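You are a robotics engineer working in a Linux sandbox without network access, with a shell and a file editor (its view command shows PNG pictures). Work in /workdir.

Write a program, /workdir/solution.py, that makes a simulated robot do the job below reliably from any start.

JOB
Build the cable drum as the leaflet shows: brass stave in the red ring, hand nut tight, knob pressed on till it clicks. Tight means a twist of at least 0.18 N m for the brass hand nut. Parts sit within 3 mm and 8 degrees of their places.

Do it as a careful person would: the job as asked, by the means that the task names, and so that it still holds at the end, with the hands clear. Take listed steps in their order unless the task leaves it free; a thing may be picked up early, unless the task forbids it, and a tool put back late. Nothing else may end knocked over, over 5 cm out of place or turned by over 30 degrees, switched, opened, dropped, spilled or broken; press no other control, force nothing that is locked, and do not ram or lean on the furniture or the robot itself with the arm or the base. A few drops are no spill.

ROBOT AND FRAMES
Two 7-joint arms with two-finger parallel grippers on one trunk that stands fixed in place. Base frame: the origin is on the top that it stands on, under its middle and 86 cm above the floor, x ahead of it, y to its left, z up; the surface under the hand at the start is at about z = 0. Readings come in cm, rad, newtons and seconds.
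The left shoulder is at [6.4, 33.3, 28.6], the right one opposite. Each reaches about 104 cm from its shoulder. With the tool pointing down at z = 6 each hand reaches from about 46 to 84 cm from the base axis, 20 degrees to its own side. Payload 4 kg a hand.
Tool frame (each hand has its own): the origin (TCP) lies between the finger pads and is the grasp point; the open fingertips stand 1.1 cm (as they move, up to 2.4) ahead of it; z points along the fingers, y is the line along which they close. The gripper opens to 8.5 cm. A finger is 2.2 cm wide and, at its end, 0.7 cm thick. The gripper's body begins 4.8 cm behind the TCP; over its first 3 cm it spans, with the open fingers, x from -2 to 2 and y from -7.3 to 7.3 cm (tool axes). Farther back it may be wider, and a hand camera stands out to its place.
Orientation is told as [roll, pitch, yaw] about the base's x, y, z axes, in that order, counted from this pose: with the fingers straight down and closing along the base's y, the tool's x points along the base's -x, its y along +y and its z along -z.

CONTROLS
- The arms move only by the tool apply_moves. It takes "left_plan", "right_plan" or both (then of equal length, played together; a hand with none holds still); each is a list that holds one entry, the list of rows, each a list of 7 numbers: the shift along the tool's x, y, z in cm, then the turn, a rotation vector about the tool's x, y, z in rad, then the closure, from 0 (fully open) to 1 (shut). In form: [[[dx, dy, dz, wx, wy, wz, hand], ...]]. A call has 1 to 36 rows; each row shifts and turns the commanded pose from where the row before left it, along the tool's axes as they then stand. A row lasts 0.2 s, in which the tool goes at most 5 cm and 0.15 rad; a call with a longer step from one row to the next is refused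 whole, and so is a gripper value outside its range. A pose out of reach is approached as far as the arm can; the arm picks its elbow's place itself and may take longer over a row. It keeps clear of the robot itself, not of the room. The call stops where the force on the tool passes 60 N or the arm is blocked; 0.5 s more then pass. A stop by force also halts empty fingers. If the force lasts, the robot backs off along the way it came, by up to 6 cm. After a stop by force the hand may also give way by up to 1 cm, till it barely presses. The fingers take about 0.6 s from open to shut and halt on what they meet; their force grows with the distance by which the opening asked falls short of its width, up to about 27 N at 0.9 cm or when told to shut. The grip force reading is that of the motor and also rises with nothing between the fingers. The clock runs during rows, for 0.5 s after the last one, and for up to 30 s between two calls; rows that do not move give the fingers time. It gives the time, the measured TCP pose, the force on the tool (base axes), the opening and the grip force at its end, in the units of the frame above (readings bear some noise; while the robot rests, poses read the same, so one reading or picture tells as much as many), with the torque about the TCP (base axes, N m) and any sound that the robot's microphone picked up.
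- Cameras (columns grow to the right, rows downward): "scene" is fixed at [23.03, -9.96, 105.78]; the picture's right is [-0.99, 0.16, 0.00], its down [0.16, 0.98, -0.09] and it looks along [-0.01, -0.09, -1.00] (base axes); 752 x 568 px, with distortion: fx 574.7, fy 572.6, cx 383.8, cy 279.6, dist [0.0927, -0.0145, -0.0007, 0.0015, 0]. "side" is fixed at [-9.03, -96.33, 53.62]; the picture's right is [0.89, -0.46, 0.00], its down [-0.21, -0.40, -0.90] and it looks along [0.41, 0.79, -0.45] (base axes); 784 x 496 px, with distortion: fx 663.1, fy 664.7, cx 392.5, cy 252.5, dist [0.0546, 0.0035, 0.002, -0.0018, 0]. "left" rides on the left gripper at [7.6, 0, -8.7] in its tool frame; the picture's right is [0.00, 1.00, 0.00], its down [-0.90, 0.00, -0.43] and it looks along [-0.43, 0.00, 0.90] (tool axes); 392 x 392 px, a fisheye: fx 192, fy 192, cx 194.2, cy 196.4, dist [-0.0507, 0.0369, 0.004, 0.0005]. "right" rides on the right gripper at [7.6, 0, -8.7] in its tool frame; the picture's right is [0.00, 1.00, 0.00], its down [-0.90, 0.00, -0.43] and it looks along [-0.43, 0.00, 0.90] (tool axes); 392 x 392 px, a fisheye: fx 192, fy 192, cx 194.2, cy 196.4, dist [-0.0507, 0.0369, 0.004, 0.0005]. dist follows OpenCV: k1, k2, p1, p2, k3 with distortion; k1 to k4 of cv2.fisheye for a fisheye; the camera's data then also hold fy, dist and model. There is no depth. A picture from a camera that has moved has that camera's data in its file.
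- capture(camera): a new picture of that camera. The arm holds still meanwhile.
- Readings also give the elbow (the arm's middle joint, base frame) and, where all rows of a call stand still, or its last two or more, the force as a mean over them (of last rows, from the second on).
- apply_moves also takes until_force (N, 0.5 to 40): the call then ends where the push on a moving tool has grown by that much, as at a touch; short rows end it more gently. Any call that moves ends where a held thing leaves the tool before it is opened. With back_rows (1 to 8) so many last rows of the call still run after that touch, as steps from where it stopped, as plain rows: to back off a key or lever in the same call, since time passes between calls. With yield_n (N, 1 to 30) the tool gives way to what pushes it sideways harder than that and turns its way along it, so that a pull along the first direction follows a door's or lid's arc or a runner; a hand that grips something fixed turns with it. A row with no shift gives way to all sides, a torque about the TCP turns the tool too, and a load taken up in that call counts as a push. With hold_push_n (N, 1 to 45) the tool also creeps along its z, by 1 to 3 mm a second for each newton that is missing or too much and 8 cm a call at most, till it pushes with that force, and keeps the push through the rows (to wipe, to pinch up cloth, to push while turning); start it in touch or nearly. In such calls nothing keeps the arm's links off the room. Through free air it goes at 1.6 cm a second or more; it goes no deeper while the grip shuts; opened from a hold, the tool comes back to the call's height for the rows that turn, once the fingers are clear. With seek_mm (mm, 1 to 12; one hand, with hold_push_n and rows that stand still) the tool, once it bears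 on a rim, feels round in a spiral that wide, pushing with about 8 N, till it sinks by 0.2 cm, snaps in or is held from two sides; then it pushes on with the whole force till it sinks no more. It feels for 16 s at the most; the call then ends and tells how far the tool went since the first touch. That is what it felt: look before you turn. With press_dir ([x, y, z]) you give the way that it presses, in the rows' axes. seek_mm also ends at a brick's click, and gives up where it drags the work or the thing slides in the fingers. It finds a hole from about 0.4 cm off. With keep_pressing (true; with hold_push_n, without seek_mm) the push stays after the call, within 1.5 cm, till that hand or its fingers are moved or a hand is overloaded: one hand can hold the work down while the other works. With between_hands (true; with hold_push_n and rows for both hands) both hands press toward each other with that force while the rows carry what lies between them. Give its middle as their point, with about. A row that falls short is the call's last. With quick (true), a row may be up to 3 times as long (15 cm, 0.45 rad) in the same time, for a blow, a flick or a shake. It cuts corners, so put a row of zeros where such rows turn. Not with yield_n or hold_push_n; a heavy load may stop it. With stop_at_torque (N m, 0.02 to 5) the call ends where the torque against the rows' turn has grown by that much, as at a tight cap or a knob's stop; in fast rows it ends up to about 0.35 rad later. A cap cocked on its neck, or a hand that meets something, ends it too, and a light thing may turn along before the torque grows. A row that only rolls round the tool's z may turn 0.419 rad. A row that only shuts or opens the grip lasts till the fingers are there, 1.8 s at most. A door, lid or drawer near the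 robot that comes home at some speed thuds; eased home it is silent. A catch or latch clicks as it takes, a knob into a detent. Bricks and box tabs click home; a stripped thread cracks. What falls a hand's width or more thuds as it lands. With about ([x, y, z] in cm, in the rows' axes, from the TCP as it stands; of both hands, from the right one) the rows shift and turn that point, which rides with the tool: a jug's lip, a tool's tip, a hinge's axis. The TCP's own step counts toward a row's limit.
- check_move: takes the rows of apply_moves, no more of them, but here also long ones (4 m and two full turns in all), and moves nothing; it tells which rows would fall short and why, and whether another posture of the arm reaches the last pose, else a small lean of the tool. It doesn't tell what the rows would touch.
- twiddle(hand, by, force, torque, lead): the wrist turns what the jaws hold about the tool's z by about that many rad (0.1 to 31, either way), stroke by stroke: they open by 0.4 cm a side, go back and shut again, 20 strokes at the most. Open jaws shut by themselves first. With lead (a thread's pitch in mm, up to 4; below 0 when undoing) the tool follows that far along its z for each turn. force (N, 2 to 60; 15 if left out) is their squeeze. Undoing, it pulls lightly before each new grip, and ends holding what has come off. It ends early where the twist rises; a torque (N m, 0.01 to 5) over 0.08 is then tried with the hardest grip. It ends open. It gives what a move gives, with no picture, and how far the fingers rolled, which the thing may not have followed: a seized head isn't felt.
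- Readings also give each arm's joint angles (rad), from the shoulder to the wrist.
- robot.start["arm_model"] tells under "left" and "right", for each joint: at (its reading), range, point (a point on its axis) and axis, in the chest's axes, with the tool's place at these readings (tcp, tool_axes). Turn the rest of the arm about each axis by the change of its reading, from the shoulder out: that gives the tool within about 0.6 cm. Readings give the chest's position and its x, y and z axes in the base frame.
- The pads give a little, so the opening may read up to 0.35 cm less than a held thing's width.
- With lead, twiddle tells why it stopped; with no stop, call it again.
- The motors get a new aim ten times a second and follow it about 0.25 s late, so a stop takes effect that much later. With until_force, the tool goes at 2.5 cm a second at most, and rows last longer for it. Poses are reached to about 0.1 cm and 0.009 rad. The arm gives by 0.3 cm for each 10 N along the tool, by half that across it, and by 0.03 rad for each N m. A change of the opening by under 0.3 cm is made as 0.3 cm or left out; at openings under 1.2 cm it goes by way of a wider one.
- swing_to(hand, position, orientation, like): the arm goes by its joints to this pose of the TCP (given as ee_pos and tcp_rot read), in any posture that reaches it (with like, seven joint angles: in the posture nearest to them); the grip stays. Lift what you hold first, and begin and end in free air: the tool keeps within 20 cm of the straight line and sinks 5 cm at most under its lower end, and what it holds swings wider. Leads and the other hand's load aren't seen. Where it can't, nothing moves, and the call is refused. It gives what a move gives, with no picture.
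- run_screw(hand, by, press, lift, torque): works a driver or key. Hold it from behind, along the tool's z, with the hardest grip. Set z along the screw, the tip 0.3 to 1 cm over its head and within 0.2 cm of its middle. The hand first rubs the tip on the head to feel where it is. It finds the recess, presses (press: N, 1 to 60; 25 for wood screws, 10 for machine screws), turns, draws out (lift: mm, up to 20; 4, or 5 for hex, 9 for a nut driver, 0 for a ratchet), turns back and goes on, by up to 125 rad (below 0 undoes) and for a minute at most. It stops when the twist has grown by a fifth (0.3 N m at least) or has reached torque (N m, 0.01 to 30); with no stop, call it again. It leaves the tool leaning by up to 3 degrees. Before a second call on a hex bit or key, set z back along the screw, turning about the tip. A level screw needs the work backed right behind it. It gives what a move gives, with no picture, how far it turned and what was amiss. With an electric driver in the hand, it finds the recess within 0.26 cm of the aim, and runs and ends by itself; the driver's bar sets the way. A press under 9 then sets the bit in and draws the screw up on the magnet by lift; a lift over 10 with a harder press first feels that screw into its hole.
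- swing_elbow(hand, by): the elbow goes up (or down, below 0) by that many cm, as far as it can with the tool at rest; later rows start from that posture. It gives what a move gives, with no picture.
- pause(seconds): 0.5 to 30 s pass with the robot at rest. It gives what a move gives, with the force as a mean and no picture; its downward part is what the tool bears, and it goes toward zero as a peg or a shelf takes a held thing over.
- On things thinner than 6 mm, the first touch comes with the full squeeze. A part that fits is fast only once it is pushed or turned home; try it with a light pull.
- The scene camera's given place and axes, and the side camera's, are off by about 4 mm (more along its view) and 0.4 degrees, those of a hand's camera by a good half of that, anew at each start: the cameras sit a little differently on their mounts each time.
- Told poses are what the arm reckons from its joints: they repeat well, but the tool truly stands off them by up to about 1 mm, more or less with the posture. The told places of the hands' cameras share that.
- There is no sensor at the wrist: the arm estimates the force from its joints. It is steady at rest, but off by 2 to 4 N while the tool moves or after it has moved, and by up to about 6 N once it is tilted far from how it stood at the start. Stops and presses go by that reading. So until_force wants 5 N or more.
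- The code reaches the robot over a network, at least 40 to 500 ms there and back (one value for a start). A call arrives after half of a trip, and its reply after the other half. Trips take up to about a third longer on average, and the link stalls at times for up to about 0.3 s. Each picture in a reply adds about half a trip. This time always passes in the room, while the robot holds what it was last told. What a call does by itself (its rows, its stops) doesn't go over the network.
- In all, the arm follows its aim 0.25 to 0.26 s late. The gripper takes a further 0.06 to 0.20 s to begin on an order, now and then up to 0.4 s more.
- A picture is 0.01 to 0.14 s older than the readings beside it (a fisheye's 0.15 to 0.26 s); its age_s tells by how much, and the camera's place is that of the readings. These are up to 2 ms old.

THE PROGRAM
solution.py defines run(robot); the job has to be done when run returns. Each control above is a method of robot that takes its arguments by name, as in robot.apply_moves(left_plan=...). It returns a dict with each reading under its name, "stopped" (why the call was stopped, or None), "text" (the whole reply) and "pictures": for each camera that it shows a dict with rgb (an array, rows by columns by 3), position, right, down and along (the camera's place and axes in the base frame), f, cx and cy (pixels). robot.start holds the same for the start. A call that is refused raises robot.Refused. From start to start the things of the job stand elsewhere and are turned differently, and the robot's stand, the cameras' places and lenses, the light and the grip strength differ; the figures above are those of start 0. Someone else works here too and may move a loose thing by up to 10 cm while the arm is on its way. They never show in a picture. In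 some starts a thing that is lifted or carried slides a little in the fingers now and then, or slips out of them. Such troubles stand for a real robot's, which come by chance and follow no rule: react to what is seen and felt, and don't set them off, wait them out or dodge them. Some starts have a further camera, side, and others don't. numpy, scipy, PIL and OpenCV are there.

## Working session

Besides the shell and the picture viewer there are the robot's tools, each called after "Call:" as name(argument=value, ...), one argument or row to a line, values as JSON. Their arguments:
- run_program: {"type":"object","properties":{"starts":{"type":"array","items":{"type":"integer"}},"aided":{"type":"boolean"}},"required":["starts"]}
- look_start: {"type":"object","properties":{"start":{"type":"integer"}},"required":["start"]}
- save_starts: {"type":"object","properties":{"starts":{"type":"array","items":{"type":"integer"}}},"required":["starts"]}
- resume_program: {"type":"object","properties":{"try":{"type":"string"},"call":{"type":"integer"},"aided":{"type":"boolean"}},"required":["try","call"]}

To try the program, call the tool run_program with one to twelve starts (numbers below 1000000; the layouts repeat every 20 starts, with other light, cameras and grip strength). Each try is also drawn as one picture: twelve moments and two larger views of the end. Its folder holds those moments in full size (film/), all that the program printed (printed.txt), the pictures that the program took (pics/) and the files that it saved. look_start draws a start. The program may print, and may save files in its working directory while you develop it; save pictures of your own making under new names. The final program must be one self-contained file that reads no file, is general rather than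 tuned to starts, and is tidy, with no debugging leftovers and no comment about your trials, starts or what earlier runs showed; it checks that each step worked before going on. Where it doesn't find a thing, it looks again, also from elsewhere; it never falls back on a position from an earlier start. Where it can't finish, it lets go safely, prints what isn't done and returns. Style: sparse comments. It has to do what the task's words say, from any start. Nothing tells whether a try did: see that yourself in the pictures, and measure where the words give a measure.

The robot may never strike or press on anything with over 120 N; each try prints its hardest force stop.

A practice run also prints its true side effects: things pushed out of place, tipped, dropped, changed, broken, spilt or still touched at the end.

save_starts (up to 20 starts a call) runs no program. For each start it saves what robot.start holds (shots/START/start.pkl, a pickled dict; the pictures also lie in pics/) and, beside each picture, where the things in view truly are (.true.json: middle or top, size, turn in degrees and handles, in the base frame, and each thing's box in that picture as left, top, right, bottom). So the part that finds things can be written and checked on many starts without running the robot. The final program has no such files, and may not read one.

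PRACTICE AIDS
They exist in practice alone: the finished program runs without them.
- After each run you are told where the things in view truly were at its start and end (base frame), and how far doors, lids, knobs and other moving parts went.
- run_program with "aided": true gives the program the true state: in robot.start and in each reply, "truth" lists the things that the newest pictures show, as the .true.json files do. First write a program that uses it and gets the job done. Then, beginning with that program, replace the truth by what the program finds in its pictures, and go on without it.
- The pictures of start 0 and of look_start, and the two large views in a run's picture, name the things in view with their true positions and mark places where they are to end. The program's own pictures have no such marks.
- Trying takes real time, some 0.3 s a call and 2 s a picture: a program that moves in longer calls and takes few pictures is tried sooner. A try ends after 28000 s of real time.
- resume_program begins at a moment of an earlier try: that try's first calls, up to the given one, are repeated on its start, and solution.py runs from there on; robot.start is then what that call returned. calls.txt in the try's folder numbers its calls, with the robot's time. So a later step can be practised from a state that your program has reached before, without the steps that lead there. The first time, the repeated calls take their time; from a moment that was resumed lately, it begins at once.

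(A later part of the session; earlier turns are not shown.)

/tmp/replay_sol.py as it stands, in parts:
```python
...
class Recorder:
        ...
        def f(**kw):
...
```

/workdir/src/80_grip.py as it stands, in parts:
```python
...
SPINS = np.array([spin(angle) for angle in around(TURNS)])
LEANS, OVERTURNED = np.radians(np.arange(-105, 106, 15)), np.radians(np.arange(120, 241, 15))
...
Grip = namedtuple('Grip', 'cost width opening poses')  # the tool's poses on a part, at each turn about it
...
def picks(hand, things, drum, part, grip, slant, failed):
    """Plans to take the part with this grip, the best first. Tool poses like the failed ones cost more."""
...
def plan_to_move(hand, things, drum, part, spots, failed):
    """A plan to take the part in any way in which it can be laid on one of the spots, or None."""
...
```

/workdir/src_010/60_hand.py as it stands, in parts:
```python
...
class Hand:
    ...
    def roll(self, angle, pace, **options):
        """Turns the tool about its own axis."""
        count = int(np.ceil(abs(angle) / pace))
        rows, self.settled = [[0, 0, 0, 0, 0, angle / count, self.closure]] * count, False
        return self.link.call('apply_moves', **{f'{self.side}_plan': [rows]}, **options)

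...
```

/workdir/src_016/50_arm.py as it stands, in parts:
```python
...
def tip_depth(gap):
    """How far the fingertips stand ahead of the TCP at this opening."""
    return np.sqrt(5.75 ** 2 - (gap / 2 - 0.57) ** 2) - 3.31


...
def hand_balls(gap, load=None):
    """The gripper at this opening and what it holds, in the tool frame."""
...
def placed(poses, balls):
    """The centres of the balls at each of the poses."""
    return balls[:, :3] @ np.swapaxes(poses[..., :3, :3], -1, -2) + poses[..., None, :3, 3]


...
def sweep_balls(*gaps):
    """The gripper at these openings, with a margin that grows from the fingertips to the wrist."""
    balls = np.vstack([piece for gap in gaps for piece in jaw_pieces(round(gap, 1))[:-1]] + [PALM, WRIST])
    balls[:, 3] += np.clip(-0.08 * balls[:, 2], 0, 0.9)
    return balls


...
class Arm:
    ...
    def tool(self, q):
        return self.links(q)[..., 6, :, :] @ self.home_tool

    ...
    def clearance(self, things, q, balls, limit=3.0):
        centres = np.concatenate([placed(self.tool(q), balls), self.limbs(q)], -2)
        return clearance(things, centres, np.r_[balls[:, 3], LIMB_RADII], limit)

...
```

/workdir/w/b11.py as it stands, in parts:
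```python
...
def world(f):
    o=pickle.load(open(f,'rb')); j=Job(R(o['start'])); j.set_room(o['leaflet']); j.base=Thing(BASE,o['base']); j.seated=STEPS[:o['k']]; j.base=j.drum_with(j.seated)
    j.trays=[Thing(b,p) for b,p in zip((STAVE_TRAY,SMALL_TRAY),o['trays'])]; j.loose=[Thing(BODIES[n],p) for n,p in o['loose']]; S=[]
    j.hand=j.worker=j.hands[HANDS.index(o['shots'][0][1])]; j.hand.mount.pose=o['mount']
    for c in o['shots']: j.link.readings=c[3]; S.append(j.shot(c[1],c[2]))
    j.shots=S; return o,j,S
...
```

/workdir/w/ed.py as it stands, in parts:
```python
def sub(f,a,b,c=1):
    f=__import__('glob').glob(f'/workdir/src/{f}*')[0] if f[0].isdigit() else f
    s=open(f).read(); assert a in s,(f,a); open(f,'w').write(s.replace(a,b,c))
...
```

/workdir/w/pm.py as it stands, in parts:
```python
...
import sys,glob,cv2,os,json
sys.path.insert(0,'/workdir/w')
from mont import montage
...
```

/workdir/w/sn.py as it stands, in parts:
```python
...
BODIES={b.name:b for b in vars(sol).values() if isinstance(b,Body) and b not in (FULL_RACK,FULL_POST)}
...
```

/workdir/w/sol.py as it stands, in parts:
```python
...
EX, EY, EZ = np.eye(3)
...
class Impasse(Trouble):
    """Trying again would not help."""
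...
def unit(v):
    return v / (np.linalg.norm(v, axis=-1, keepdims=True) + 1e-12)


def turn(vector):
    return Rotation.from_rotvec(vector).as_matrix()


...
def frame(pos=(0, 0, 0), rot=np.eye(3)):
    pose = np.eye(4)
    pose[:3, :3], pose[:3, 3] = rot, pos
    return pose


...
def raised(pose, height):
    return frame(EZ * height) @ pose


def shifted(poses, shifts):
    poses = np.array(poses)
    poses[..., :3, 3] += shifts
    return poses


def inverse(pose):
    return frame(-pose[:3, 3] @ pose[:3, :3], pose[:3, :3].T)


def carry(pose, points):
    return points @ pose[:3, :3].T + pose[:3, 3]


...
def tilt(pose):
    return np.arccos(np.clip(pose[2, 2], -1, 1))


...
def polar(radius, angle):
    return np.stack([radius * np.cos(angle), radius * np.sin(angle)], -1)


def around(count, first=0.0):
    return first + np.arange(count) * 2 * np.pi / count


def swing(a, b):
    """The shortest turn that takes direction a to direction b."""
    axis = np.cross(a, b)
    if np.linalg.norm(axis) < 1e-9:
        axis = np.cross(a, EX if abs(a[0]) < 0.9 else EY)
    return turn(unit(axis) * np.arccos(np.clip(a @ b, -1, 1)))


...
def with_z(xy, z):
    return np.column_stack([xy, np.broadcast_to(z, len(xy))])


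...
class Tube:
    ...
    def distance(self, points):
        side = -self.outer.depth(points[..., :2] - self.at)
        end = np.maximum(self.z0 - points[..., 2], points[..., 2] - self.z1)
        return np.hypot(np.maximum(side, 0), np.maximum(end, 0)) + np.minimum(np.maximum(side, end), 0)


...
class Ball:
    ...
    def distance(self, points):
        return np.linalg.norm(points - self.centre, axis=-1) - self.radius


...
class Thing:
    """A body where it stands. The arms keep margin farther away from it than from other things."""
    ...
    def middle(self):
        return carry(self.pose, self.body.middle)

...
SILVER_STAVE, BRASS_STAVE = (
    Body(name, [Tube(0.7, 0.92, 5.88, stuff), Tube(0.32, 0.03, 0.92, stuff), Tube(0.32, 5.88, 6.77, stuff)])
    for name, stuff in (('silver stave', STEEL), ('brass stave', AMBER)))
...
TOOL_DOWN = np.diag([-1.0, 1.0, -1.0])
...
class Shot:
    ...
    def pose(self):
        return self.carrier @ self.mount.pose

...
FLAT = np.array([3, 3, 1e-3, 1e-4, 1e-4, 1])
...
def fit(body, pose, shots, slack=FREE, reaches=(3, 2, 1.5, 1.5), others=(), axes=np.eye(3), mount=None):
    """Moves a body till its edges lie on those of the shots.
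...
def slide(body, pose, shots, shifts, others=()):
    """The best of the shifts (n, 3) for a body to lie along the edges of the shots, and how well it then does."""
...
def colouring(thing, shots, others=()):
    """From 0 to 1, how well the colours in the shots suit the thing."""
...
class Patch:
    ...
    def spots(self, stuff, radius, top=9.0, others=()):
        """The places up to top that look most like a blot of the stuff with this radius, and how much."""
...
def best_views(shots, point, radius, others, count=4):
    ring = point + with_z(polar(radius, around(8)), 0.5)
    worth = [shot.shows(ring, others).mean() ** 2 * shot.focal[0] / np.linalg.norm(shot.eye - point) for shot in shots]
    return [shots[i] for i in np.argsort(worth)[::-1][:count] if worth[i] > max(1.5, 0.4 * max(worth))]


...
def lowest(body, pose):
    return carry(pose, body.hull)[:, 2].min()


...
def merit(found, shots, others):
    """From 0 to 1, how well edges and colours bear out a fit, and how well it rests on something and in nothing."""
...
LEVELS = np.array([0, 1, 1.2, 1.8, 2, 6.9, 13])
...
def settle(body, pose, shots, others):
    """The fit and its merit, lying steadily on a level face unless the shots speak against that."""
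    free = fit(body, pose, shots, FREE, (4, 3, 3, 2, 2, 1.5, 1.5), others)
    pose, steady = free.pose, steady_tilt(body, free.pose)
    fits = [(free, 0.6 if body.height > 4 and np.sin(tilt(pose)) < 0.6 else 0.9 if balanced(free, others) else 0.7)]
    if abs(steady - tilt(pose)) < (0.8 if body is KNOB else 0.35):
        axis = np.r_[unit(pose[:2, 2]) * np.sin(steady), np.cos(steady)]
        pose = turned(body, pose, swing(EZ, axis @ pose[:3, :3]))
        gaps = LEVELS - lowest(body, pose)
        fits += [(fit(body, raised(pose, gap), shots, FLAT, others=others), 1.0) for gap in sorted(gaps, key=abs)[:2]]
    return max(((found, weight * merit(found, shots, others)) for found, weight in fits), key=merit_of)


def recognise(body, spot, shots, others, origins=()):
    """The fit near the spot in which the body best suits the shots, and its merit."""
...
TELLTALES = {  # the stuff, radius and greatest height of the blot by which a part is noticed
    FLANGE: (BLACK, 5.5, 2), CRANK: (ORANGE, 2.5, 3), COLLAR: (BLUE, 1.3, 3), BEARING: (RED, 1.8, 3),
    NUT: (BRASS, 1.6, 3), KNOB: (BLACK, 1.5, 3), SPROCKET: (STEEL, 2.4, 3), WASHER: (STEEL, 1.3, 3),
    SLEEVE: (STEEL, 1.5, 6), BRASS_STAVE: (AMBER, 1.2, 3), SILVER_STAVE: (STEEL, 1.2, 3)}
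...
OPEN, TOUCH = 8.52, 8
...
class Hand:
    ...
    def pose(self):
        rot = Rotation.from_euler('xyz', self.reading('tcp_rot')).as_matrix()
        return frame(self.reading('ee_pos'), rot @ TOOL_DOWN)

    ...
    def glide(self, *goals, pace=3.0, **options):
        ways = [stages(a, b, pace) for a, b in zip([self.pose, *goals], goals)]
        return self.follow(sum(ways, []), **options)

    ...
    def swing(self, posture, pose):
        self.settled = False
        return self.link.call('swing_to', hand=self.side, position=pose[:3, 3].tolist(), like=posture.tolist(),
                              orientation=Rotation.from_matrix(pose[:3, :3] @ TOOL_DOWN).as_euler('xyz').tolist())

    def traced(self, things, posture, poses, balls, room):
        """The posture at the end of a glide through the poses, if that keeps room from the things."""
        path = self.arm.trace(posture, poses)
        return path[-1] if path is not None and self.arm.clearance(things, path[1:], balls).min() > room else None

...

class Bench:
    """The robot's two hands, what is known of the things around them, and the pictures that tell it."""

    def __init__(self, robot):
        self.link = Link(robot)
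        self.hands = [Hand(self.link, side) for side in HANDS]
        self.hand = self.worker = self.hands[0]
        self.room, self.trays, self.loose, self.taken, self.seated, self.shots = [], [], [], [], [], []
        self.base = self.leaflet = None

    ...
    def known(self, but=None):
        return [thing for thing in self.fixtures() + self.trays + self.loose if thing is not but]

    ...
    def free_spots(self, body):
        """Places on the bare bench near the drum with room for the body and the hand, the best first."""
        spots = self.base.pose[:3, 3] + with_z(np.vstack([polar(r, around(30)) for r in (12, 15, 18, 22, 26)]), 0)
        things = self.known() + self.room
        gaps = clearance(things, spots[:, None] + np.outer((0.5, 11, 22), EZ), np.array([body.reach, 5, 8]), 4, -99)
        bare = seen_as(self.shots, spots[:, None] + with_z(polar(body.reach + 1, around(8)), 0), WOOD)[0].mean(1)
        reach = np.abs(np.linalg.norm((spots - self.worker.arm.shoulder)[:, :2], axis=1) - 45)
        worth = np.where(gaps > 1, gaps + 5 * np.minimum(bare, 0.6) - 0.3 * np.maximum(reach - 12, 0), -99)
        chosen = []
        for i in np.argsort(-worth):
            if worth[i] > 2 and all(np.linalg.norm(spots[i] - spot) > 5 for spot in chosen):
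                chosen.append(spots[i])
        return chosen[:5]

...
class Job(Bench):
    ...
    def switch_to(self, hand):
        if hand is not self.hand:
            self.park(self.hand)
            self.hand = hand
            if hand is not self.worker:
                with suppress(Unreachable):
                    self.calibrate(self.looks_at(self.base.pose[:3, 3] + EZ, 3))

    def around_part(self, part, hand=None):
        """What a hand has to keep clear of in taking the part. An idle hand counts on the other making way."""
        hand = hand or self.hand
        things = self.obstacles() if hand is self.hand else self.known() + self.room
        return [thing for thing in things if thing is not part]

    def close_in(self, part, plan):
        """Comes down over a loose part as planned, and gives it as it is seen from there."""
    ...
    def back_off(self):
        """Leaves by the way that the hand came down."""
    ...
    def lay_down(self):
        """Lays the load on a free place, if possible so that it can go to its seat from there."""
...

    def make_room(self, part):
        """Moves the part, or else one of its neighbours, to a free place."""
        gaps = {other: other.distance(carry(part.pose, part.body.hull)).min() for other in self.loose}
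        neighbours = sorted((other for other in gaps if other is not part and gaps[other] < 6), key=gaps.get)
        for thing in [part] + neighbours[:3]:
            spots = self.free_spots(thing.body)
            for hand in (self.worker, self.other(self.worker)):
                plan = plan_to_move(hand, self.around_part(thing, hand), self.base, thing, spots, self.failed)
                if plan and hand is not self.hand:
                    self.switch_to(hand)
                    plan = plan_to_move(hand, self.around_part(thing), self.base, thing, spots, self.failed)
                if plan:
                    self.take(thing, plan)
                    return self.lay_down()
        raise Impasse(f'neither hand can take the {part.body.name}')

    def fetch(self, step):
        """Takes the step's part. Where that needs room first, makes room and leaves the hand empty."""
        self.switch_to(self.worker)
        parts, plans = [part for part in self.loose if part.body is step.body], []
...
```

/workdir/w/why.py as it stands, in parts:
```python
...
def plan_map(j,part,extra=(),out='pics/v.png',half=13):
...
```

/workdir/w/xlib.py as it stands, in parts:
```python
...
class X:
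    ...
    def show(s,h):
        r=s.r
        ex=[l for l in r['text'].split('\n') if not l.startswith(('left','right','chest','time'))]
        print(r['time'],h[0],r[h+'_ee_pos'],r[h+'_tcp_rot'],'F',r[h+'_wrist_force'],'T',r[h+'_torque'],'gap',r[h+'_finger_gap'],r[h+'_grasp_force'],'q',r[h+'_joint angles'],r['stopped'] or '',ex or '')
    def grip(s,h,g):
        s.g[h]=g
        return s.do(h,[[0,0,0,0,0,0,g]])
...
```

View /workdir/pics/v.png

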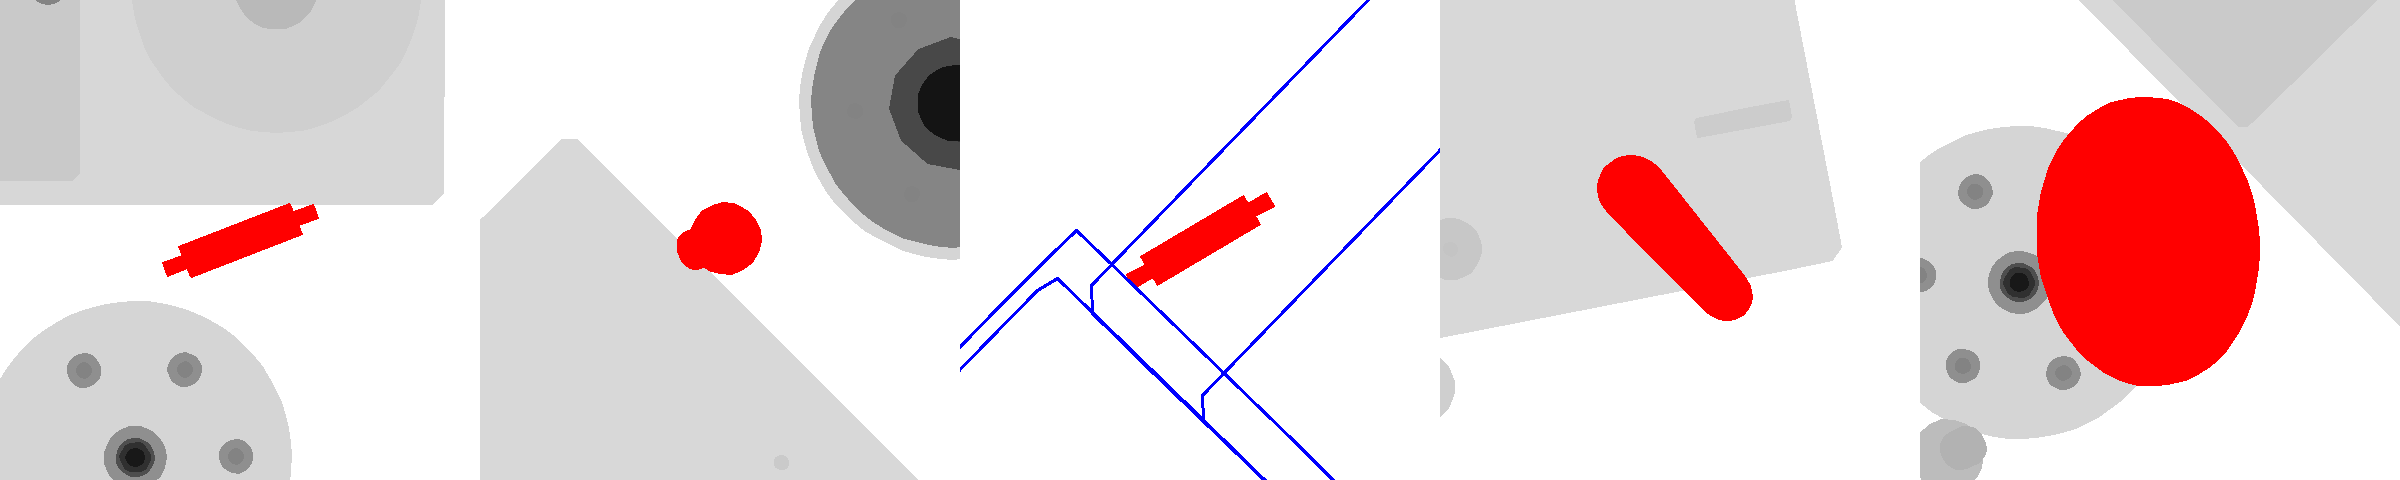

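```bash
cd /workdir; sed -n 1,211p src/50_arm.py | grep -n "def \|^[A-Z]" ; sed -n '/^def tip_depth/,/^class Arm/p' src/50_arm.py; sed -n '/def clearance/,/def route/p' src/50_arm.py; cat w/resume.py; cat w/ed.py; cat w/dev.py; cat w/drop.py
```

```text
3:def tip_depth(gap):
8:def block(x0, x1, y0, y1, z0, z1, radius, pitch):
15:def strut(start, end, radius, offset):
19:def finger(gap):
29:PALM = block(-2, 2, -4.2, 4.2, -9.7, -4.8, 0.6, 1.3)
30:PALM = PALM[(np.abs(PALM[:, 0]) > 1.5) | (PALM[:, 2] > -5.5)]
31:WRIST = np.vstack([
39:def jaw_pieces(gap):
44:def hand_balls(gap, load=None):
54:def placed(poses, balls):
59:def hand_clearance(things, poses, balls, limit=3.0, floor=0.0):
63:def sweep_balls(*gaps):
70:LIMB_SHARES = np.array([(1 - s, s, 0) for s in np.linspace(0.4, 1, 5)]
72:LIMB_RADII = np.array([5.5, 5.5, 5.5, 6, 7, 6, 5.2, 5, 5.3, 6])
78:    def __init__(self, model, chest):
88:    def links(self, q):
98:    def joints(self, links):
102:    def tool(self, q):
105:    def jacobian(self, q):
112:    def solve(self, goals, q, rounds=14):
124:    def postures(self, goals):
140:    def trace(self, q, poses):
151:    def limbs(self, q):
156:    def clearance(self, things, q, balls, limit=3.0):
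160:    def room_to_turn(self, q):
163:    def strain(self, q):
168:    def route(self, things, start, goal, balls):
172:        def free(q):
176:        def open_leg(a, b):
def tip_depth(gap):
    """How far the fingertips stand ahead of the TCP at this opening."""
    return np.sqrt(5.75 ** 2 - (gap / 2 - 0.57) ** 2) - 3.31


def block(x0, x1, y0, y1, z0, z1, radius, pitch):
    """Balls (x, y, z, radius) that fill a box."""
    lines = [np.linspace(a + 0.75 * radius, b - 0.75 * radius, max(2, int(np.ceil((b - a - 1.5 * radius) / pitch)) + 1))
             for a, b in ((x0, x1), (y0, y1), (z0, z1))]
    return np.array([(*centre, radius) for centre in itertools.product(*lines)])


def strut(start, end, radius, offset):
    return np.array([(x, y, z, radius) for y, z in np.linspace(start, end, 5) for x in (-offset, offset)])


def finger(gap):
    tip, y = tip_depth(gap), gap / 2
    bend = (5.6 + 0.15 * gap, -6.8 - 0.25 * gap)
    return [block(-1.1, 1.1, y, y + 0.7, tip - 0.6, tip, 0.12, 0.7),
            block(-1.1, 1.1, y, y + 1.3, tip - 3.75, tip - 0.65, 0.2, 1.0),
            block(-1.4, 1.4, y, y + 2.7, tip - 5.6, tip - 3.9, 0.6, 1.9),
            strut((1.6, -8.0), (y + 0.8, tip - 4.5), 0.7, 1.3),
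            strut((y + 2.2, tip - 4.9), bend, 0.9, 0.8), strut((3.1, -9.3), bend, 0.9, 0.8)]


PALM = block(-2, 2, -4.2, 4.2, -9.7, -4.8, 0.6, 1.3)
PALM = PALM[(np.abs(PALM[:, 0]) > 1.5) | (PALM[:, 2] > -5.5)]
WRIST = np.vstack([
    np.column_stack([polar(2.85, around(12)), np.full((12, 2), (-10.5, 1.0))]),
    block(-5.7, -3.3, -2, 2, -12.8, -8.1, 1.0, 1.7), block(4, 8.5, -4.7, 4.7, -20.5, -15.5, 2.2, 3.1),
    [(0, 0, -13.5, 4.0), (0, 0, -17.5, 4.4), (0, 0, -21.5, 4.6), (0, 0, -26, 5.0), (8.3, 0, -10.2, 2.2),
     (5.2, 0, -12, 1.6)]])


@lru_cache(maxsize=None)
def jaw_pieces(gap):
    one = finger(gap)
    return one + [piece * (1, -1, 1, 1) for piece in one] + [PALM]


def hand_balls(gap, load=None):
    """The gripper at this opening and what it holds, in the tool frame."""
    balls = jaw_pieces(round(float(gap), 1)) + [WRIST]
    if load:
        points = np.vstack([cloud[::len(cloud) // 40 + 1] for cloud in (load.body.hull, load.body.skin[0])])
        points = carry(load.pose, points)
        balls = balls + [np.column_stack([points, np.zeros(len(points))])]
    return np.vstack(balls)


def placed(poses, balls):
    """The centres of the balls at each of the poses."""
    return balls[:, :3] @ np.swapaxes(poses[..., :3, :3], -1, -2) + poses[..., None, :3, 3]


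def hand_clearance(things, poses, balls, limit=3.0, floor=0.0):
    return clearance(things, placed(poses, balls), balls[:, 3], limit, floor)


def sweep_balls(*gaps):
    """The gripper at these openings, with a margin that grows from the fingertips to the wrist."""
    balls = np.vstack([piece for gap in gaps for piece in jaw_pieces(round(gap, 1))[:-1]] + [PALM, WRIST])
    balls[:, 3] += np.clip(-0.08 * balls[:, 2], 0, 0.9)
    return balls


LIMB_SHARES = np.array([(1 - s, s, 0) for s in np.linspace(0.4, 1, 5)]
                       + [(0, 1 - s, s) for s in np.linspace(0.2, 1, 5)])
LIMB_RADII = np.array([5.5, 5.5, 5.5, 6, 7, 6, 5.2, 5, 5.3, 6])


class Arm:
    def clearance(self, things, q, balls, limit=3.0):
        centres = np.concatenate([placed(self.tool(q), balls), self.limbs(q)], -2)
        return clearance(things, centres, np.r_[balls[:, 3], LIMB_RADII], limit)

    def room_to_turn(self, q):
        return np.minimum(q - self.low, self.high - q).min(-1)

    def strain(self, q):
        """A cost that grows near the joints' limits and near postures in which the tool loses a direction."""
        agility = np.linalg.svd(self.jacobian(q)[1], compute_uv=False)[..., -1]
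        return 6 * np.maximum(0.3 - self.room_to_turn(q), 0) + 15 * np.maximum(0.15 - agility, 0)

    def route(self, things, start, goal, balls):
class _Replay:
    class Refused(Exception): pass
    def __init__(s,d):
        s.start,s.log=_pickle.load(open(d+'/rec.pkl','rb')); s.i=0
    def __getattr__(s,name):
        def f(**kw):
            while s.log[s.i][0]!=name and (name=='capture' or s.log[s.i][0] not in('apply_moves','swing_to')): s.i+=1
            o=s.log[s.i][2]; s.i+=1
            return o
        return f
def _resumed(robot,d,call,done):
    """The job as it stood at that call of run d, with the first `done` steps seated."""
    R=_D.R=Recorder(_Replay(d)); job=Job(R); job.take_stock(); log=R._r.log
    M=[m for m in _pickle.load(open(d+'/marks.pkl','rb')) if m[1]<call]
    job.hand.mount.pose=M[-1][2]
    job.base=Thing(BASE,[m for m in M if m[0]=='drum'][-1][3][0][1])
    for step in STEPS[:done]:
        job.base=Thing(job.base.body.joined(step.body,step.seat[:3,3]),job.base.pose)
        job.loose.remove(next(p for p in job.loose if p.body is step.body))
    R=_D.R=job.link.robot=Recorder(robot); job.link.readings=[o for n,k,o in log[:call] if n!='capture'][-1]
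    _D.lines.clear(); _D.marks.clear()
    return job
def _finish():
    _pickle.dump((_D.R.start,_D.R.log),open('rec.pkl','wb')); _pickle.dump(_D.marks,open('marks.pkl','wb'))
    open('dev.txt','w').write('\n'.join(_D.lines)+'\n')
def _tr(name): return next(t for t in _D.R.truth if t['name']==name)
def sub(f,a,b,c=1):
    f=__import__('glob').glob(f'/workdir/src/{f}*')[0] if f[0].isdigit() else f
    s=open(f).read(); assert a in s,(f,a); open(f,'w').write(s.replace(a,b,c))
def cut(f,a,b,new):
    f=__import__('glob').glob(f'/workdir/src/{f}*')[0] if f[0].isdigit() else f
    s=open(f).read(); i=s.index(a); j=s.index(b,i) if b else len(s); open(f,'w').write(s[:i]+new+s[j:])
import pickle as _pickle, time as _time, traceback as _tb
np.set_printoptions(precision=2,suppress=True,linewidth=200)
_NAMES={'flanged drum shaft':BASE,'brass stave':BRASS_STAVE,'silver stave':SILVER_STAVE,'long sleeve':SLEEVE,'top flange':FLANGE,'red ball bearing':BEARING,'blue collar':COLLAR,'drum sprocket':SPROCKET,'orange crank arm':CRANK,'thick washer':WASHER,'brass hand nut':NUT,'black crank knob':KNOB}
class _D: R=None; lines=[]; marks=[]; job=None; brief=[]; fails=[]; fits=[]; quiet=False
def _say(*a,brief=False):
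    line=f'[{len(_D.R.log)}] '+' '.join(str(x) for x in a); _D.lines.append(line)
    if brief: _D.brief.append(line[:130])
class Recorder:
    def __init__(s,robot):
        s._r=robot; s.start=robot.start; s.Refused=robot.Refused; s.log=[]; s.t0=_time.time(); s.spent=0; s.truth=robot.start.get('truth'); s.seen={}
    def __getattr__(s,name):
        def f(**kw):
            t=_time.time()
            try: o=getattr(s._r,name)(**kw)
            except s.Refused as ex:
                s.log.append((name,kw,str(ex))); _say('REFUSED',name,str(ex)[:200],brief=True); raise
            s.spent+=_time.time()-t; s.log.append((name,kw,o))
            if o.get('heard'): _say('heard',o['heard'])
            if o.get('stopped') and 'as much as was asked' not in o['stopped']: _say('stopped',o['stopped'][:100])
            if o.get('truth'):
                s.truth=o['truth']
                for x in s.truth:
                    if x['name']=='silver stave': continue
                    old=s.seen.get(x['name']); s.seen[x['name']]=x; J=_D.job
                    if old and J and np.linalg.norm(np.subtract(old['centre'],x['centre']))>.45 and not any(t is not None and t.body is _NAMES.get(x['name']) for t in (J.hand.load,J.lost)):
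                        _say('MOVED',x['name'],old['centre'],'->',x['centre'],x['tilt'],'tcp',J.hand.pose[:3,3])
            return o
        return f
def _vs(thing):
    T=[t for t in _D.R.truth or [] if _NAMES.get(t['name']) and _NAMES[t['name']].name==thing.body.name]
    if not T: return ''
    body=_NAMES[T[0]['name']]; mid=carry(thing.pose,body.middle); t=min(T,key=lambda t:np.linalg.norm(mid-t['centre']))
    tl=np.degrees(tilt(thing.pose)); tt=t['tilt']
    if body in TWO_ENDED: tl,tt=min(tl,180-tl),min(tt,180-tt)
    y=f" dyaw {wrap(np.degrees(heading(thing.pose))-t['yaw'],60 if body in(SPROCKET,FLANGE) else 360):.1f}" if body in(BASE,CRANK,SPROCKET,FLANGE) else ''
    return f"| err {mid-t['centre']} tilt {tl:.1f}/{tt}{y}"
def _mark(tag,*things):
    J=_D.job; _D.marks.append((tag,len(_D.R.log)-1,J.hand.mount.pose.copy(),[(t.body.name,t.pose.copy()) for t in things],len(J.base.body.solids)))
def _wrap(cls,name,before=None,after=None):
    old=getattr(cls,name)
    def new(s,*a,**k):
        c=before(s,*a,**k) if before else None
        r=old(s,*a,**k)
        if after: after(s,r,c,*a,**k)
        return r
    setattr(cls,name,new)
_fit=fit
def fit(*a,**k):
    f=_fit(*a,**k); _D.fits=_D.fits[-8:]+[f]; return f
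_merit=merit
def merit(*a):
    _D.merit=_merit(*a); return _D.merit
_ti=Trouble.__init__
def _tinit(s,m):
    _ti(s,m)
    if 'no clear way' not in m: _say('TROUBLE',m,f'(merit {getattr(_D,"merit",0):.2f} gap {_D.job.hand.gap})',brief=True)
Trouble.__init__=_tinit
def _b(s,robot): _D.job=s
_wrap(Job,'__init__',_b)
def _a(s,r,c):
    for t in s.loose: _mark('stock',t)
    _say('stock done; hand',s.hand.side,'mount',(inverse(HAND_CAMERA)@s.hand.mount.pose)[:3,3],'t',s.link.readings['time'])
_wrap(Bench,'take_stock',None,_a)
def _b(s,part,plan):
    g=plan.grip.poses[plan.turn]
    _say('TAKE',part.body.name,part.middle,f'tilt {np.degrees(tilt(part.pose)):.0f} cost {plan.cost:.1f} lean {np.degrees(np.arctan2(g[2,0],-g[2,2])):.0f} w {plan.grip.width:.1f}/{plan.grip.opening:.1f}',s.hand.side,'t',s.link.readings['time'])
_wrap(Job,'take',_b,lambda s,r,c,*a:_say(' held gap',s.hand.gap))
def _a(s,r,c,part,shots): _mark('part',r); _say(' part d',r.middle-part.middle,f'merit {_D.merit:.2f} sup {r.support:.2f}',_vs(r))
_wrap(Bench,'sight_part',None,_a)
def _a(s,r,c,shot):
    h=s.hand.held; _mark('load',h,Thing(h.body,s.hand.pose@c),s.base); d=(s.hand.load.pose@inverse(c)); m=h.body.middle
    _say(' load d',carry(s.hand.load.pose,m)-carry(c,m),np.degrees(turn_vector(d[:3,:3])).round(1),'sup %.2f'%r,_vs(h))
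_wrap(Bench,'sight_load',lambda s,shot:s.hand.load.pose.copy(),_a)
def _a(s,r,c,*a,**k): _mark('drum',s.base); _say(' drum d',(s.base.pose-c)[:2,3],f'{np.degrees(wrap(heading(s.base.pose)-heading(c))):.1f} sup {getattr(s.base,"support",0) if r else _D.fits[-1].support:.2f}','' if r else 'NOT SEEN',_vs(Thing(BASE,s.base.pose)),brief=not r)
_wrap(Bench,'sight_drum',lambda s,*a,**k:s.base.pose.copy(),_a)
_wrap(Bench,'drum_is_gone',None,lambda s,r,c,shot:r and _say('DRUM GONE %.2f'%_D.fits[-1].support,_vs(Thing(BASE,s.base.pose)),brief=True))
def _a(s,r,c): _mark('drum',s.base); _say('DRUM FOUND moved %.2f'%r,_vs(Thing(BASE,s.base.pose)),brief=True)
_wrap(Bench,'find_drum',None,_a)
def _a(s,r,c): _mark('drum',s.base); _say(' crank d',(s.base.pose-c)[:2,3],f'{np.degrees(wrap(heading(s.base.pose)-heading(c))):.1f} sup {_D.fits[-1].support:.2f}',_vs(Thing(CRANK,s.base.pose@step_for(CRANK).seat)))
_wrap(Job,'sight_crank',lambda s:s.base.pose.copy(),_a)
_wrap(Job,'nip_up',None,lambda s,r,c,*a:_say('NIP %.2f'%r,'q7 %.2f'%s.hand.posture[6],brief=True))
_wrap(Job,'touch_top',None,lambda s,r,c,step:_say('TOP',step.body.name,'%.2f'%r,brief=True))
def _a(s,r,c,*goals,**k):
    if k.get('until_force')==TOUCH-1 and s.load:
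        J=_D.job; p=inverse(J.base.pose)@s.pose@s.load.pose; _say(' down to',p[:3,3]-_D.step.seat[:3,3],'F',s.reading('wrist_force'),'' if r else 'NO STOP')
_wrap(Hand,'glide',None,_a)
def _a(s,r,c,poses,**k):
    if 'hold_push_n' in k: _say(' push',k['hold_push_n'],r and r[:60],'q7 %.2f'%s.posture[6],'z %.2f'%s.pose[2,3],'F',s.reading('wrist_force'),'T',s.reading('torque'),'gap',s.gap)
_wrap(Hand,'follow',None,_a)
def _a(s,r,c,control,**k):
    if control=='twiddle': _say(' twiddle',s.readings['text'][:200].replace('\n',' '),'z %.2f'%_D.job.hand.pose[2,3])
_wrap(Link,'call',None,_a)
_bog=best_on_guide
def best_on_guide(*a):
    r=_bog(*a); _D.bog=_D.bog[-5:]+[r]; return r
_D.bog=[]
def _b(s,step): _D.step=step
_wrap(Job,'install',_b); _wrap(Job,'lower',_b)
_wrap(Job,'check_staves',None,lambda s,r,c:_say(' staves',[round(float(x[1]),2) for x in _D.bog]))
def _a(s,r,c,step):
    (f,m),(g,n)=_D.bog[-2:]; _mark('seated',f); _say(' seated',step.body.name,r,'dz %.2f merit %.2f; higher dz %.2f merit %.2f'%(f.pose[2,3]-step.seat[2,3],m,g.pose[2,3]-step.seat[2,3],n),_vs(f),brief=not r)
_wrap(Job,'on_its_seat',None,_a)
def _a(s,r,c,lost): _mark('found',r); _say('FOUND',r.body.name,r.middle,'from',lost.middle,_vs(r),brief=True)
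_wrap(Bench,'search',None,_a)
_fp=find_part
def find_part(body,patch,others,*a):
    f,w=_fp(body,patch,others,*a); _say(' find',body.name,'%.2f'%w,f and f.middle,f and _vs(f),len(patch.shots)); return f,w
_wrap(Job,'make_room',lambda s,part:_say('MAKE ROOM',part.body.name,brief=True))
_run=run
def run(robot):
    R=_D.R=Recorder(robot)
    try: _run(R)
    except Exception: _say(_tb.format_exc()); print(_tb.format_exc()[-700:])
    finally:
        if not _D.quiet:
            _pickle.dump((R.start,R.log),open('rec.pkl','wb')); _pickle.dump(_D.marks,open('marks.pkl','wb'))
            open('dev.txt','w').write('\n'.join(_D.lines)+'\n')
            _D.fails and print('\n'.join(_D.fails))
            print(len(_D.brief),'notes;',' '.join(x.split('] ')[1][:24] for x in _D.brief if x.split('] ')[1][:3] in('NIP','TOP')))
            print('calls',len(R.log),'sim',_D.job.link.readings['time'],'real %.0f robot %.0f'%(_time.time()-R.t0,R.spent))

# practice only: drops parts on purpose, and goes on after an impasse
class _X: rng=None; rows=None; tried=set(); p=0.6
def _drop(s):
    _X.rows=None; h=s.held; _say('DROP',h.body.name,h.middle,brief=True)
    _follow(s,[s.pose]); s.closure=float(np.clip(1-(s.gap+1.2)/OPEN,0,1)); _follow(s,[s.pose]*2); s.closure=1.0; _follow(s,[s.pose])
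    return 'injected slip'
_follow,_swing=Hand.follow,Hand.swing
def _f(s,poses,**k):
    if _X.rows is not None and s.load:
        if k: _X.rows=None
        elif len(poses)>=_X.rows: return _follow(s,poses[:_X.rows]) or _drop(s)
        else: _X.rows-=len(poses)
    return _follow(s,poses,**k)
def _s(s,*a):
    r=_swing(s,*a)
    if _X.rows is not None and s.load:
        _X.rows-=8
        if _X.rows<=0: return r or _drop(s)
    return r
Hand.follow,Hand.swing=_f,_s
def _b(s,part,plan):
    _X.rows=None
    if _D.step not in _X.tried and _X.rng.random()<(1 if part.body is KNOB else _X.p): _X.rows=int(_X.rng.integers(2,8) if _X.rng.random()<.55 else _X.rng.integers(8,22))
    _X.tried.add(_D.step)
_wrap(Job,'take',_b)
_install=Job.install
def _i(s,step):
    _X.rng=_X.rng or np.random.default_rng(int(s.link.robot.start['pictures']['scene']['rgb'].sum()))
    try: _install(s,step)
    except Impasse as e:
        _D.fails.append(f'[{len(_D.R.log)}] IMPASSE {e}')
        if step.body in (NUT,KNOB) or s.hand.load or 'drum' in str(e): raise
        s.lost=None
Job.install=_i
```

```bash
cd /workdir; export OMP_NUM_THREADS=1; sed -n '/def trace/,/def limbs/p' src/50_arm.py; python3 - <<'E'
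import sys; sys.path.insert(0,'/workdir/w')
from ed import *
sub('40',"""        gaps = LEVELS - lowest(body, pose)
""","""        feet = carry(pose, body.skin[0][::3]) * (1, 1, 0) + np.outer(LEVELS - 0.08, EZ)[:, None]
        gaps = LEVELS[clearance(others, feet, 0.0) < 0] - lowest(body, pose)
""")
sub('70',"""class Bench:
""","""def openness(things, spots, body):
    \"\"\"How much room there is at spots of the bench for the body and for a hand above it.\"\"\"
    return clearance(things, spots[:, None] + np.outer((0.5, 11, 22), EZ), np.array([body.reach, 5, 8]), 4, -99)


class Bench:
""")
sub('70',"""        things = self.known() + self.room
        gaps = clearance(things, spots[:, None] + np.outer((0.5, 11, 22), EZ), np.array([body.reach, 5, 8]), 4, -99)
""","""        gaps = openness(self.known() + self.room, spots, body)
""")
s=open('/workdir/src/80_grip.py').read().rstrip('\n')+'''


def ways_out(things, part):
    """Shifts by which the part can slide into the open, the best first. Along its axis it does not roll."""
    axis, spot = part.pose[:3, 2], part.middle * (1, 1, 0)
    shifts = with_z(np.vstack([polar(length, around(24, np.arctan2(axis[1], axis[0]))) for length in (2, 4, 7)]), 0)
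    paths = carry(raised(part.pose, 0.2), part.body.skin[0][::3]) + np.linspace(0.1 * shifts, shifts, 10)[:, :, None]
    gains = (openness(things, spot + shifts, part.body) - openness(things, spot[None], part.body)
             - 0.4 * np.abs(np.cross(shifts, axis)[:, 2]) - 0.05 * np.linalg.norm(shifts, axis=1))
    free = clearance(things, paths, 0.0, 0.1, -99).min(0) > -0.2
    return [shifts[i] for i in np.argsort(-gains) if free[i] and gains[i] > 0.3]


def plan_to_drag(hand, things, drum, part):
    """A plan to rest the shut fingers on the part, and the shift by which they then slide it. Else None."""
    skin = carry(part.pose, part.body.skin[0])
    top = frame((*part.middle[:2], skin[np.hypot(*(skin - part.middle).T[:2]) < 1.2, 2].max()))
    tools = [frame(rot=TOOL_DOWN @ turn(EY * lean)) @ frame((1.1 * np.sign(lean), 0, -tip_depth(0)))
             for lean in LEANS if abs(lean) < 1.1]
    grips = [Grip(4 * tilt(tool @ frame(rot=TOOL_DOWN)), 0, 0, inverse(part.pose) @ top @ SPINS @ tool) for tool in tools]
    plans = sorted((plan for grip in grips for slant in (0.0, 1.0)
                    for plan in picks(hand, things, drum, part, grip, slant, [])[:3]), key=cost_of)
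    for shift, plan in itertools.product(ways_out(things, part)[:12], plans):
        corners = [shifted(plan.pose @ plan.grip.poses[plan.turn], offset)
                   for offset in (*plan.way[[5, 1, 0]], *(shift + plan.way[[0, 1, 5]]))]
        poses = sum(map(stages, corners, corners[1:]), [])
        if hand.traced(things, plan.posture, poses, sweep_balls(0), 0.1) is not None:
            return plan, shift
    return None


'''
open('/workdir/src/80_grip.py','w').write(s)
sub('90',"""    def make_room(self, part):
        \"\"\"Moves the part, or else one of its neighbours, to a free place.\"\"\"
""","""    def drag(self, part, plan, shift):
        \"\"\"Slides a loose part along the bench under the shut fingers.\"\"\"
        hand, part = self.hand, self.close_in(part, plan)
        goal = part.pose @ plan.grip.poses[plan.turn]
        hand.glide(shifted(goal, plan.way[1]), raised(goal, -0.5), pace=0.2, until_force=TOUCH - 2)
        self.lost = Thing(part.body, shifted(part.pose, shift))
        hand.glide(shifted(hand.pose, shift), pace=0.5, until_force=3 * TOUCH)
        self.back_off()

    def make_room(self, part):
        \"\"\"Moves the part or one of its neighbours to a free place, or else slides the part into the open.\"\"\"
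""")
sub('90',"""                    return self.lay_down()
        raise Impasse(f'neither hand""","""                    return self.lay_down()
        self.switch_to(self.worker)
        planned = plan_to_drag(self.hand, self.around_part(part), self.base, part)
        if planned:
            return self.drag(part, *planned)
        raise Impasse(f'neither hand""")
E
cat > w/c3.py <<'E'
from b11 import *
def grips(cid):
    o,j,S=world(f'cases/{cid}.pkl'); body=BODIES[o['name']]; t=o['true']; c=np.array(t['centre']); t0=time.time()
    sh=best_views(S,c,TELLTALES[body][1],j.known()); part,w=recognise(body,Thing(body,o['old']).middle,sh,j.known())
    j.loose.insert(0,part); things=j.around_part(part)
    r=plan_to_drag(j.hand,things,j.base,part)
    print(cid,part.middle,np.degrees(tilt(part.pose)),w,c,np.array(ways_out(things,part)[:4]).tolist(),'%.0fs'%(time.time()-t0))
    if r:
        p,s=r; tool=p.pose@p.grip.poses[p.turn]; print('  shift',s,'tool z',tool[:3,2],'tcp',tool[:3,3],'low',(placed(tool,hand_balls(0))-hand_balls(0)[:,3:]*EZ)[np.argsort(placed(tool,hand_balls(0))[:,2])[:2]],'cost',p.cost)
        moved=Thing(body,shifted(part.pose,s)); j.loose[0]=moved
        print('  then',bool(plan_to_move(j.hand,j.around_part(moved),j.base,moved,j.free_spots(body),[])),'%.0fs'%(time.time()-t0))
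if __name__=='__main__':
    with Pool(2) as p: p.map(grips,sys.argv[1:],1)
E
python3 w/c3.py 016_80:247 016_97:198
```

```text
    def trace(self, q, poses):
        """The postures that the controller passes when it leads the tool from q through the poses."""
        path = [q]
        for pose in poses:
            q, miss = self.solve(pose[None], path[-1][None], 3)
            if miss[0] > 0.1 or np.abs(q[0] - path[-1]).max() > 0.5:
                return None
            path.append(q[0])
        path = np.array(path)
        return path if self.room_to_turn(path[1:]).min() > 0.04 else None

    def limbs(self, q):
016_97:198 [50.97  6.76  2.02] 53.84145723751057 0.1604464609117349 [51.3  6.6  0.7] [[-5.2455744820165675, 4.635078031017021, 0.0], [-6.266482335866202, 3.119486998574745, 0.0], [-3.8671893959392056, 5.834796155474102, 0.0], [-6.8603397743782555, 1.3913080823756143, 0.0]] 6s
  shift [-1.96  0.4   0.  ] tool z [ 0.56 -0.15 -0.81] tcp [47.11  7.8   3.17] low [[47.79  8.24  0.57]
 [47.65  7.74  0.57]] cost 9.429595030832607
  then False 94s
016_80:247 [36.59 -6.06  0.69] 89.99999683693298 0.2970964210160063 [36.6 -6.   0.7] [[-1.8643469922820701, -0.7240236821878129, 0.0], [6.405890596497182, -2.822156208594589, 0.0], [1.559196397857232, -1.2525600156914767, 0.0], [1.1818816817523183, -1.6134297909541375, 0.0]] 4s
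  shift [-1.86 -0.72  0.  ] tool z [-0.  0. -1.] tcp [36.59 -6.06  3.81] low [[36.26 -5.45  1.36]
 [36.93 -5.45  1.36]] cost 0.45190907439612005
  then False 124s
```

```bash
cd /workdir; export OMP_NUM_THREADS=1; cat > w/c4.py <<'E'
from b11 import *
from why import plan_map
o,j,S=world('cases/016_80:247.pkl'); body=SILVER_STAVE; part=Thing(body,o['old']); things=j.around_part(part)
axis,spot=part.pose[:3,2],part.middle*(1,1,0)
for L in (2,4,7,10):
    sh=with_z(polar(L,around(24,np.arctan2(axis[1],axis[0]))),0); paths=carry(raised(part.pose,.2),body.skin[0][::3])+np.linspace(.1*sh,sh,10)[:,:,None]
    print(L,openness(things,spot+sh,body).round(1)); print('  ',clearance(things,paths,0.,.1,-99).min(0).round(1))
print(axis,openness(things,spot[None],body))
a=plan_map(j,part,out=None,half=16)
o,j,S=world('cases/016_97:198.pkl'); c=np.array(o['true']['centre']); others=j.known(); sh=best_views(S,c,1.2,others)
pose=frame(c,swing(EZ,unit(o['old'][:3,2]*(1,1,0))))@frame(-body.middle); f=fit(body,pose,sh,FLAT,others=others)
print(f.middle,f.support,merit(f,sh,others),slide(body,f.pose,sh,np.zeros((1,3)),others)[1],colouring(f,sh,others),clearance(others,carry(f.pose,body.skin[0])[:,None],0.,floor=-9).min(),[s.eye for s in sh])
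print([(t.body.name,t.distance(carry(f.pose,body.skin[0])).min()) for t in others if t.distance(c)<6])
b=show(sh,[f],c,6,size=384,out=None)[...,::-1]
cv2.imwrite('pics/v.png',np.hstack([a,np.vstack([b[:,:768],b[:,768:]])]))
E
python3 w/c4.py
```

```text
2 [-2.6 -3.1 -3.4 -3.7 -3.9 -3.9 -3.7 -3.5 -3.1 -2.7 -2.2 -1.7 -1.2 -1.6 -1.8 -1.8 -1.7 -1.5 -1.1 -0.6 -0.6 -1.1 -1.6 -2.1]
   [-0.4 -0.4 -0.4 -0.5 -0.5 -0.5 -0.5 -0.4 -0.4 -0.4 -0.1  0.   0.1 -0.1 -0.4 -0.5 -0.5 -0.5 -0.3  0.1  0.1  0.1  0.  -0.1]
4 [-3.3 -3.9 -3.9 -3.9 -3.9 -3.9 -3.9 -3.9 -3.9 -3.5 -2.5 -1.4 -2.3 -3.1 -3.7 -3.8 -3.6 -2.9 -2.  -1.   0.1 -0.3 -1.3 -2.3]
   [-0.4 -0.5 -0.5 -0.5 -0.5 -0.5 -0.5 -0.5 -0.5 -0.4 -0.4  0.  -0.2 -0.6 -0.6 -0.6 -0.6 -0.6 -0.6 -0.5  0.1  0.1  0.  -0.3]
7 [-3.9 -3.9 -3.9 -3.9 -3.9 -3.9 -3.9 -3.9 -3.9 -3.9 -2.9 -1.2 -3.  -3.9 -3.9 -3.9 -3.9 -3.9 -2.5 -0.7  1.   0.9 -0.8 -2.6]
   [-0.5 -0.5 -0.5 -0.5 -0.5 -0.5 -0.5 -0.5 -0.5 -0.5 -0.4  0.1 -0.3 -0.6 -0.6 -0.6 -0.6 -0.6 -0.6 -0.5  0.1  0.1  0.1 -0.4]
10 [-2.5 -3.8 -3.9 -3.9 -3.9 -3.9 -3.9 -3.9 -3.9 -3.9 -3.4 -0.8 -2.6 -3.9 -3.9 -5.2 -3.9 -3.9 -1.9  0.5  0.4 -0.8 -1.4 -1.9]
   [-0.5 -0.5 -0.5 -0.5 -0.5 -0.5 -0.5 -0.5 -0.5 -0.5 -0.4  0.1 -0.3 -0.6 -0.6 -0.6 -0.6 -0.6 -0.6 -0.5  0.1  0.1  0.1 -0.4]
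[0.93 0.36 0.  ] [-1.87]
[51.26  6.48  0.7 ] 0.3221676301982941 0.23064919024435546 0.2813876210336896 0.586836310760988 0.7016886924837352 [array([54.67, 15.57, 21.7 ]), array([53.66, 16.02, 21.92]), array([54.7 , 15.7 , 22.33]), array([40.94,  8.66, 21.97])]
[('leaflet', np.float64(0.7016886924837352))]
```

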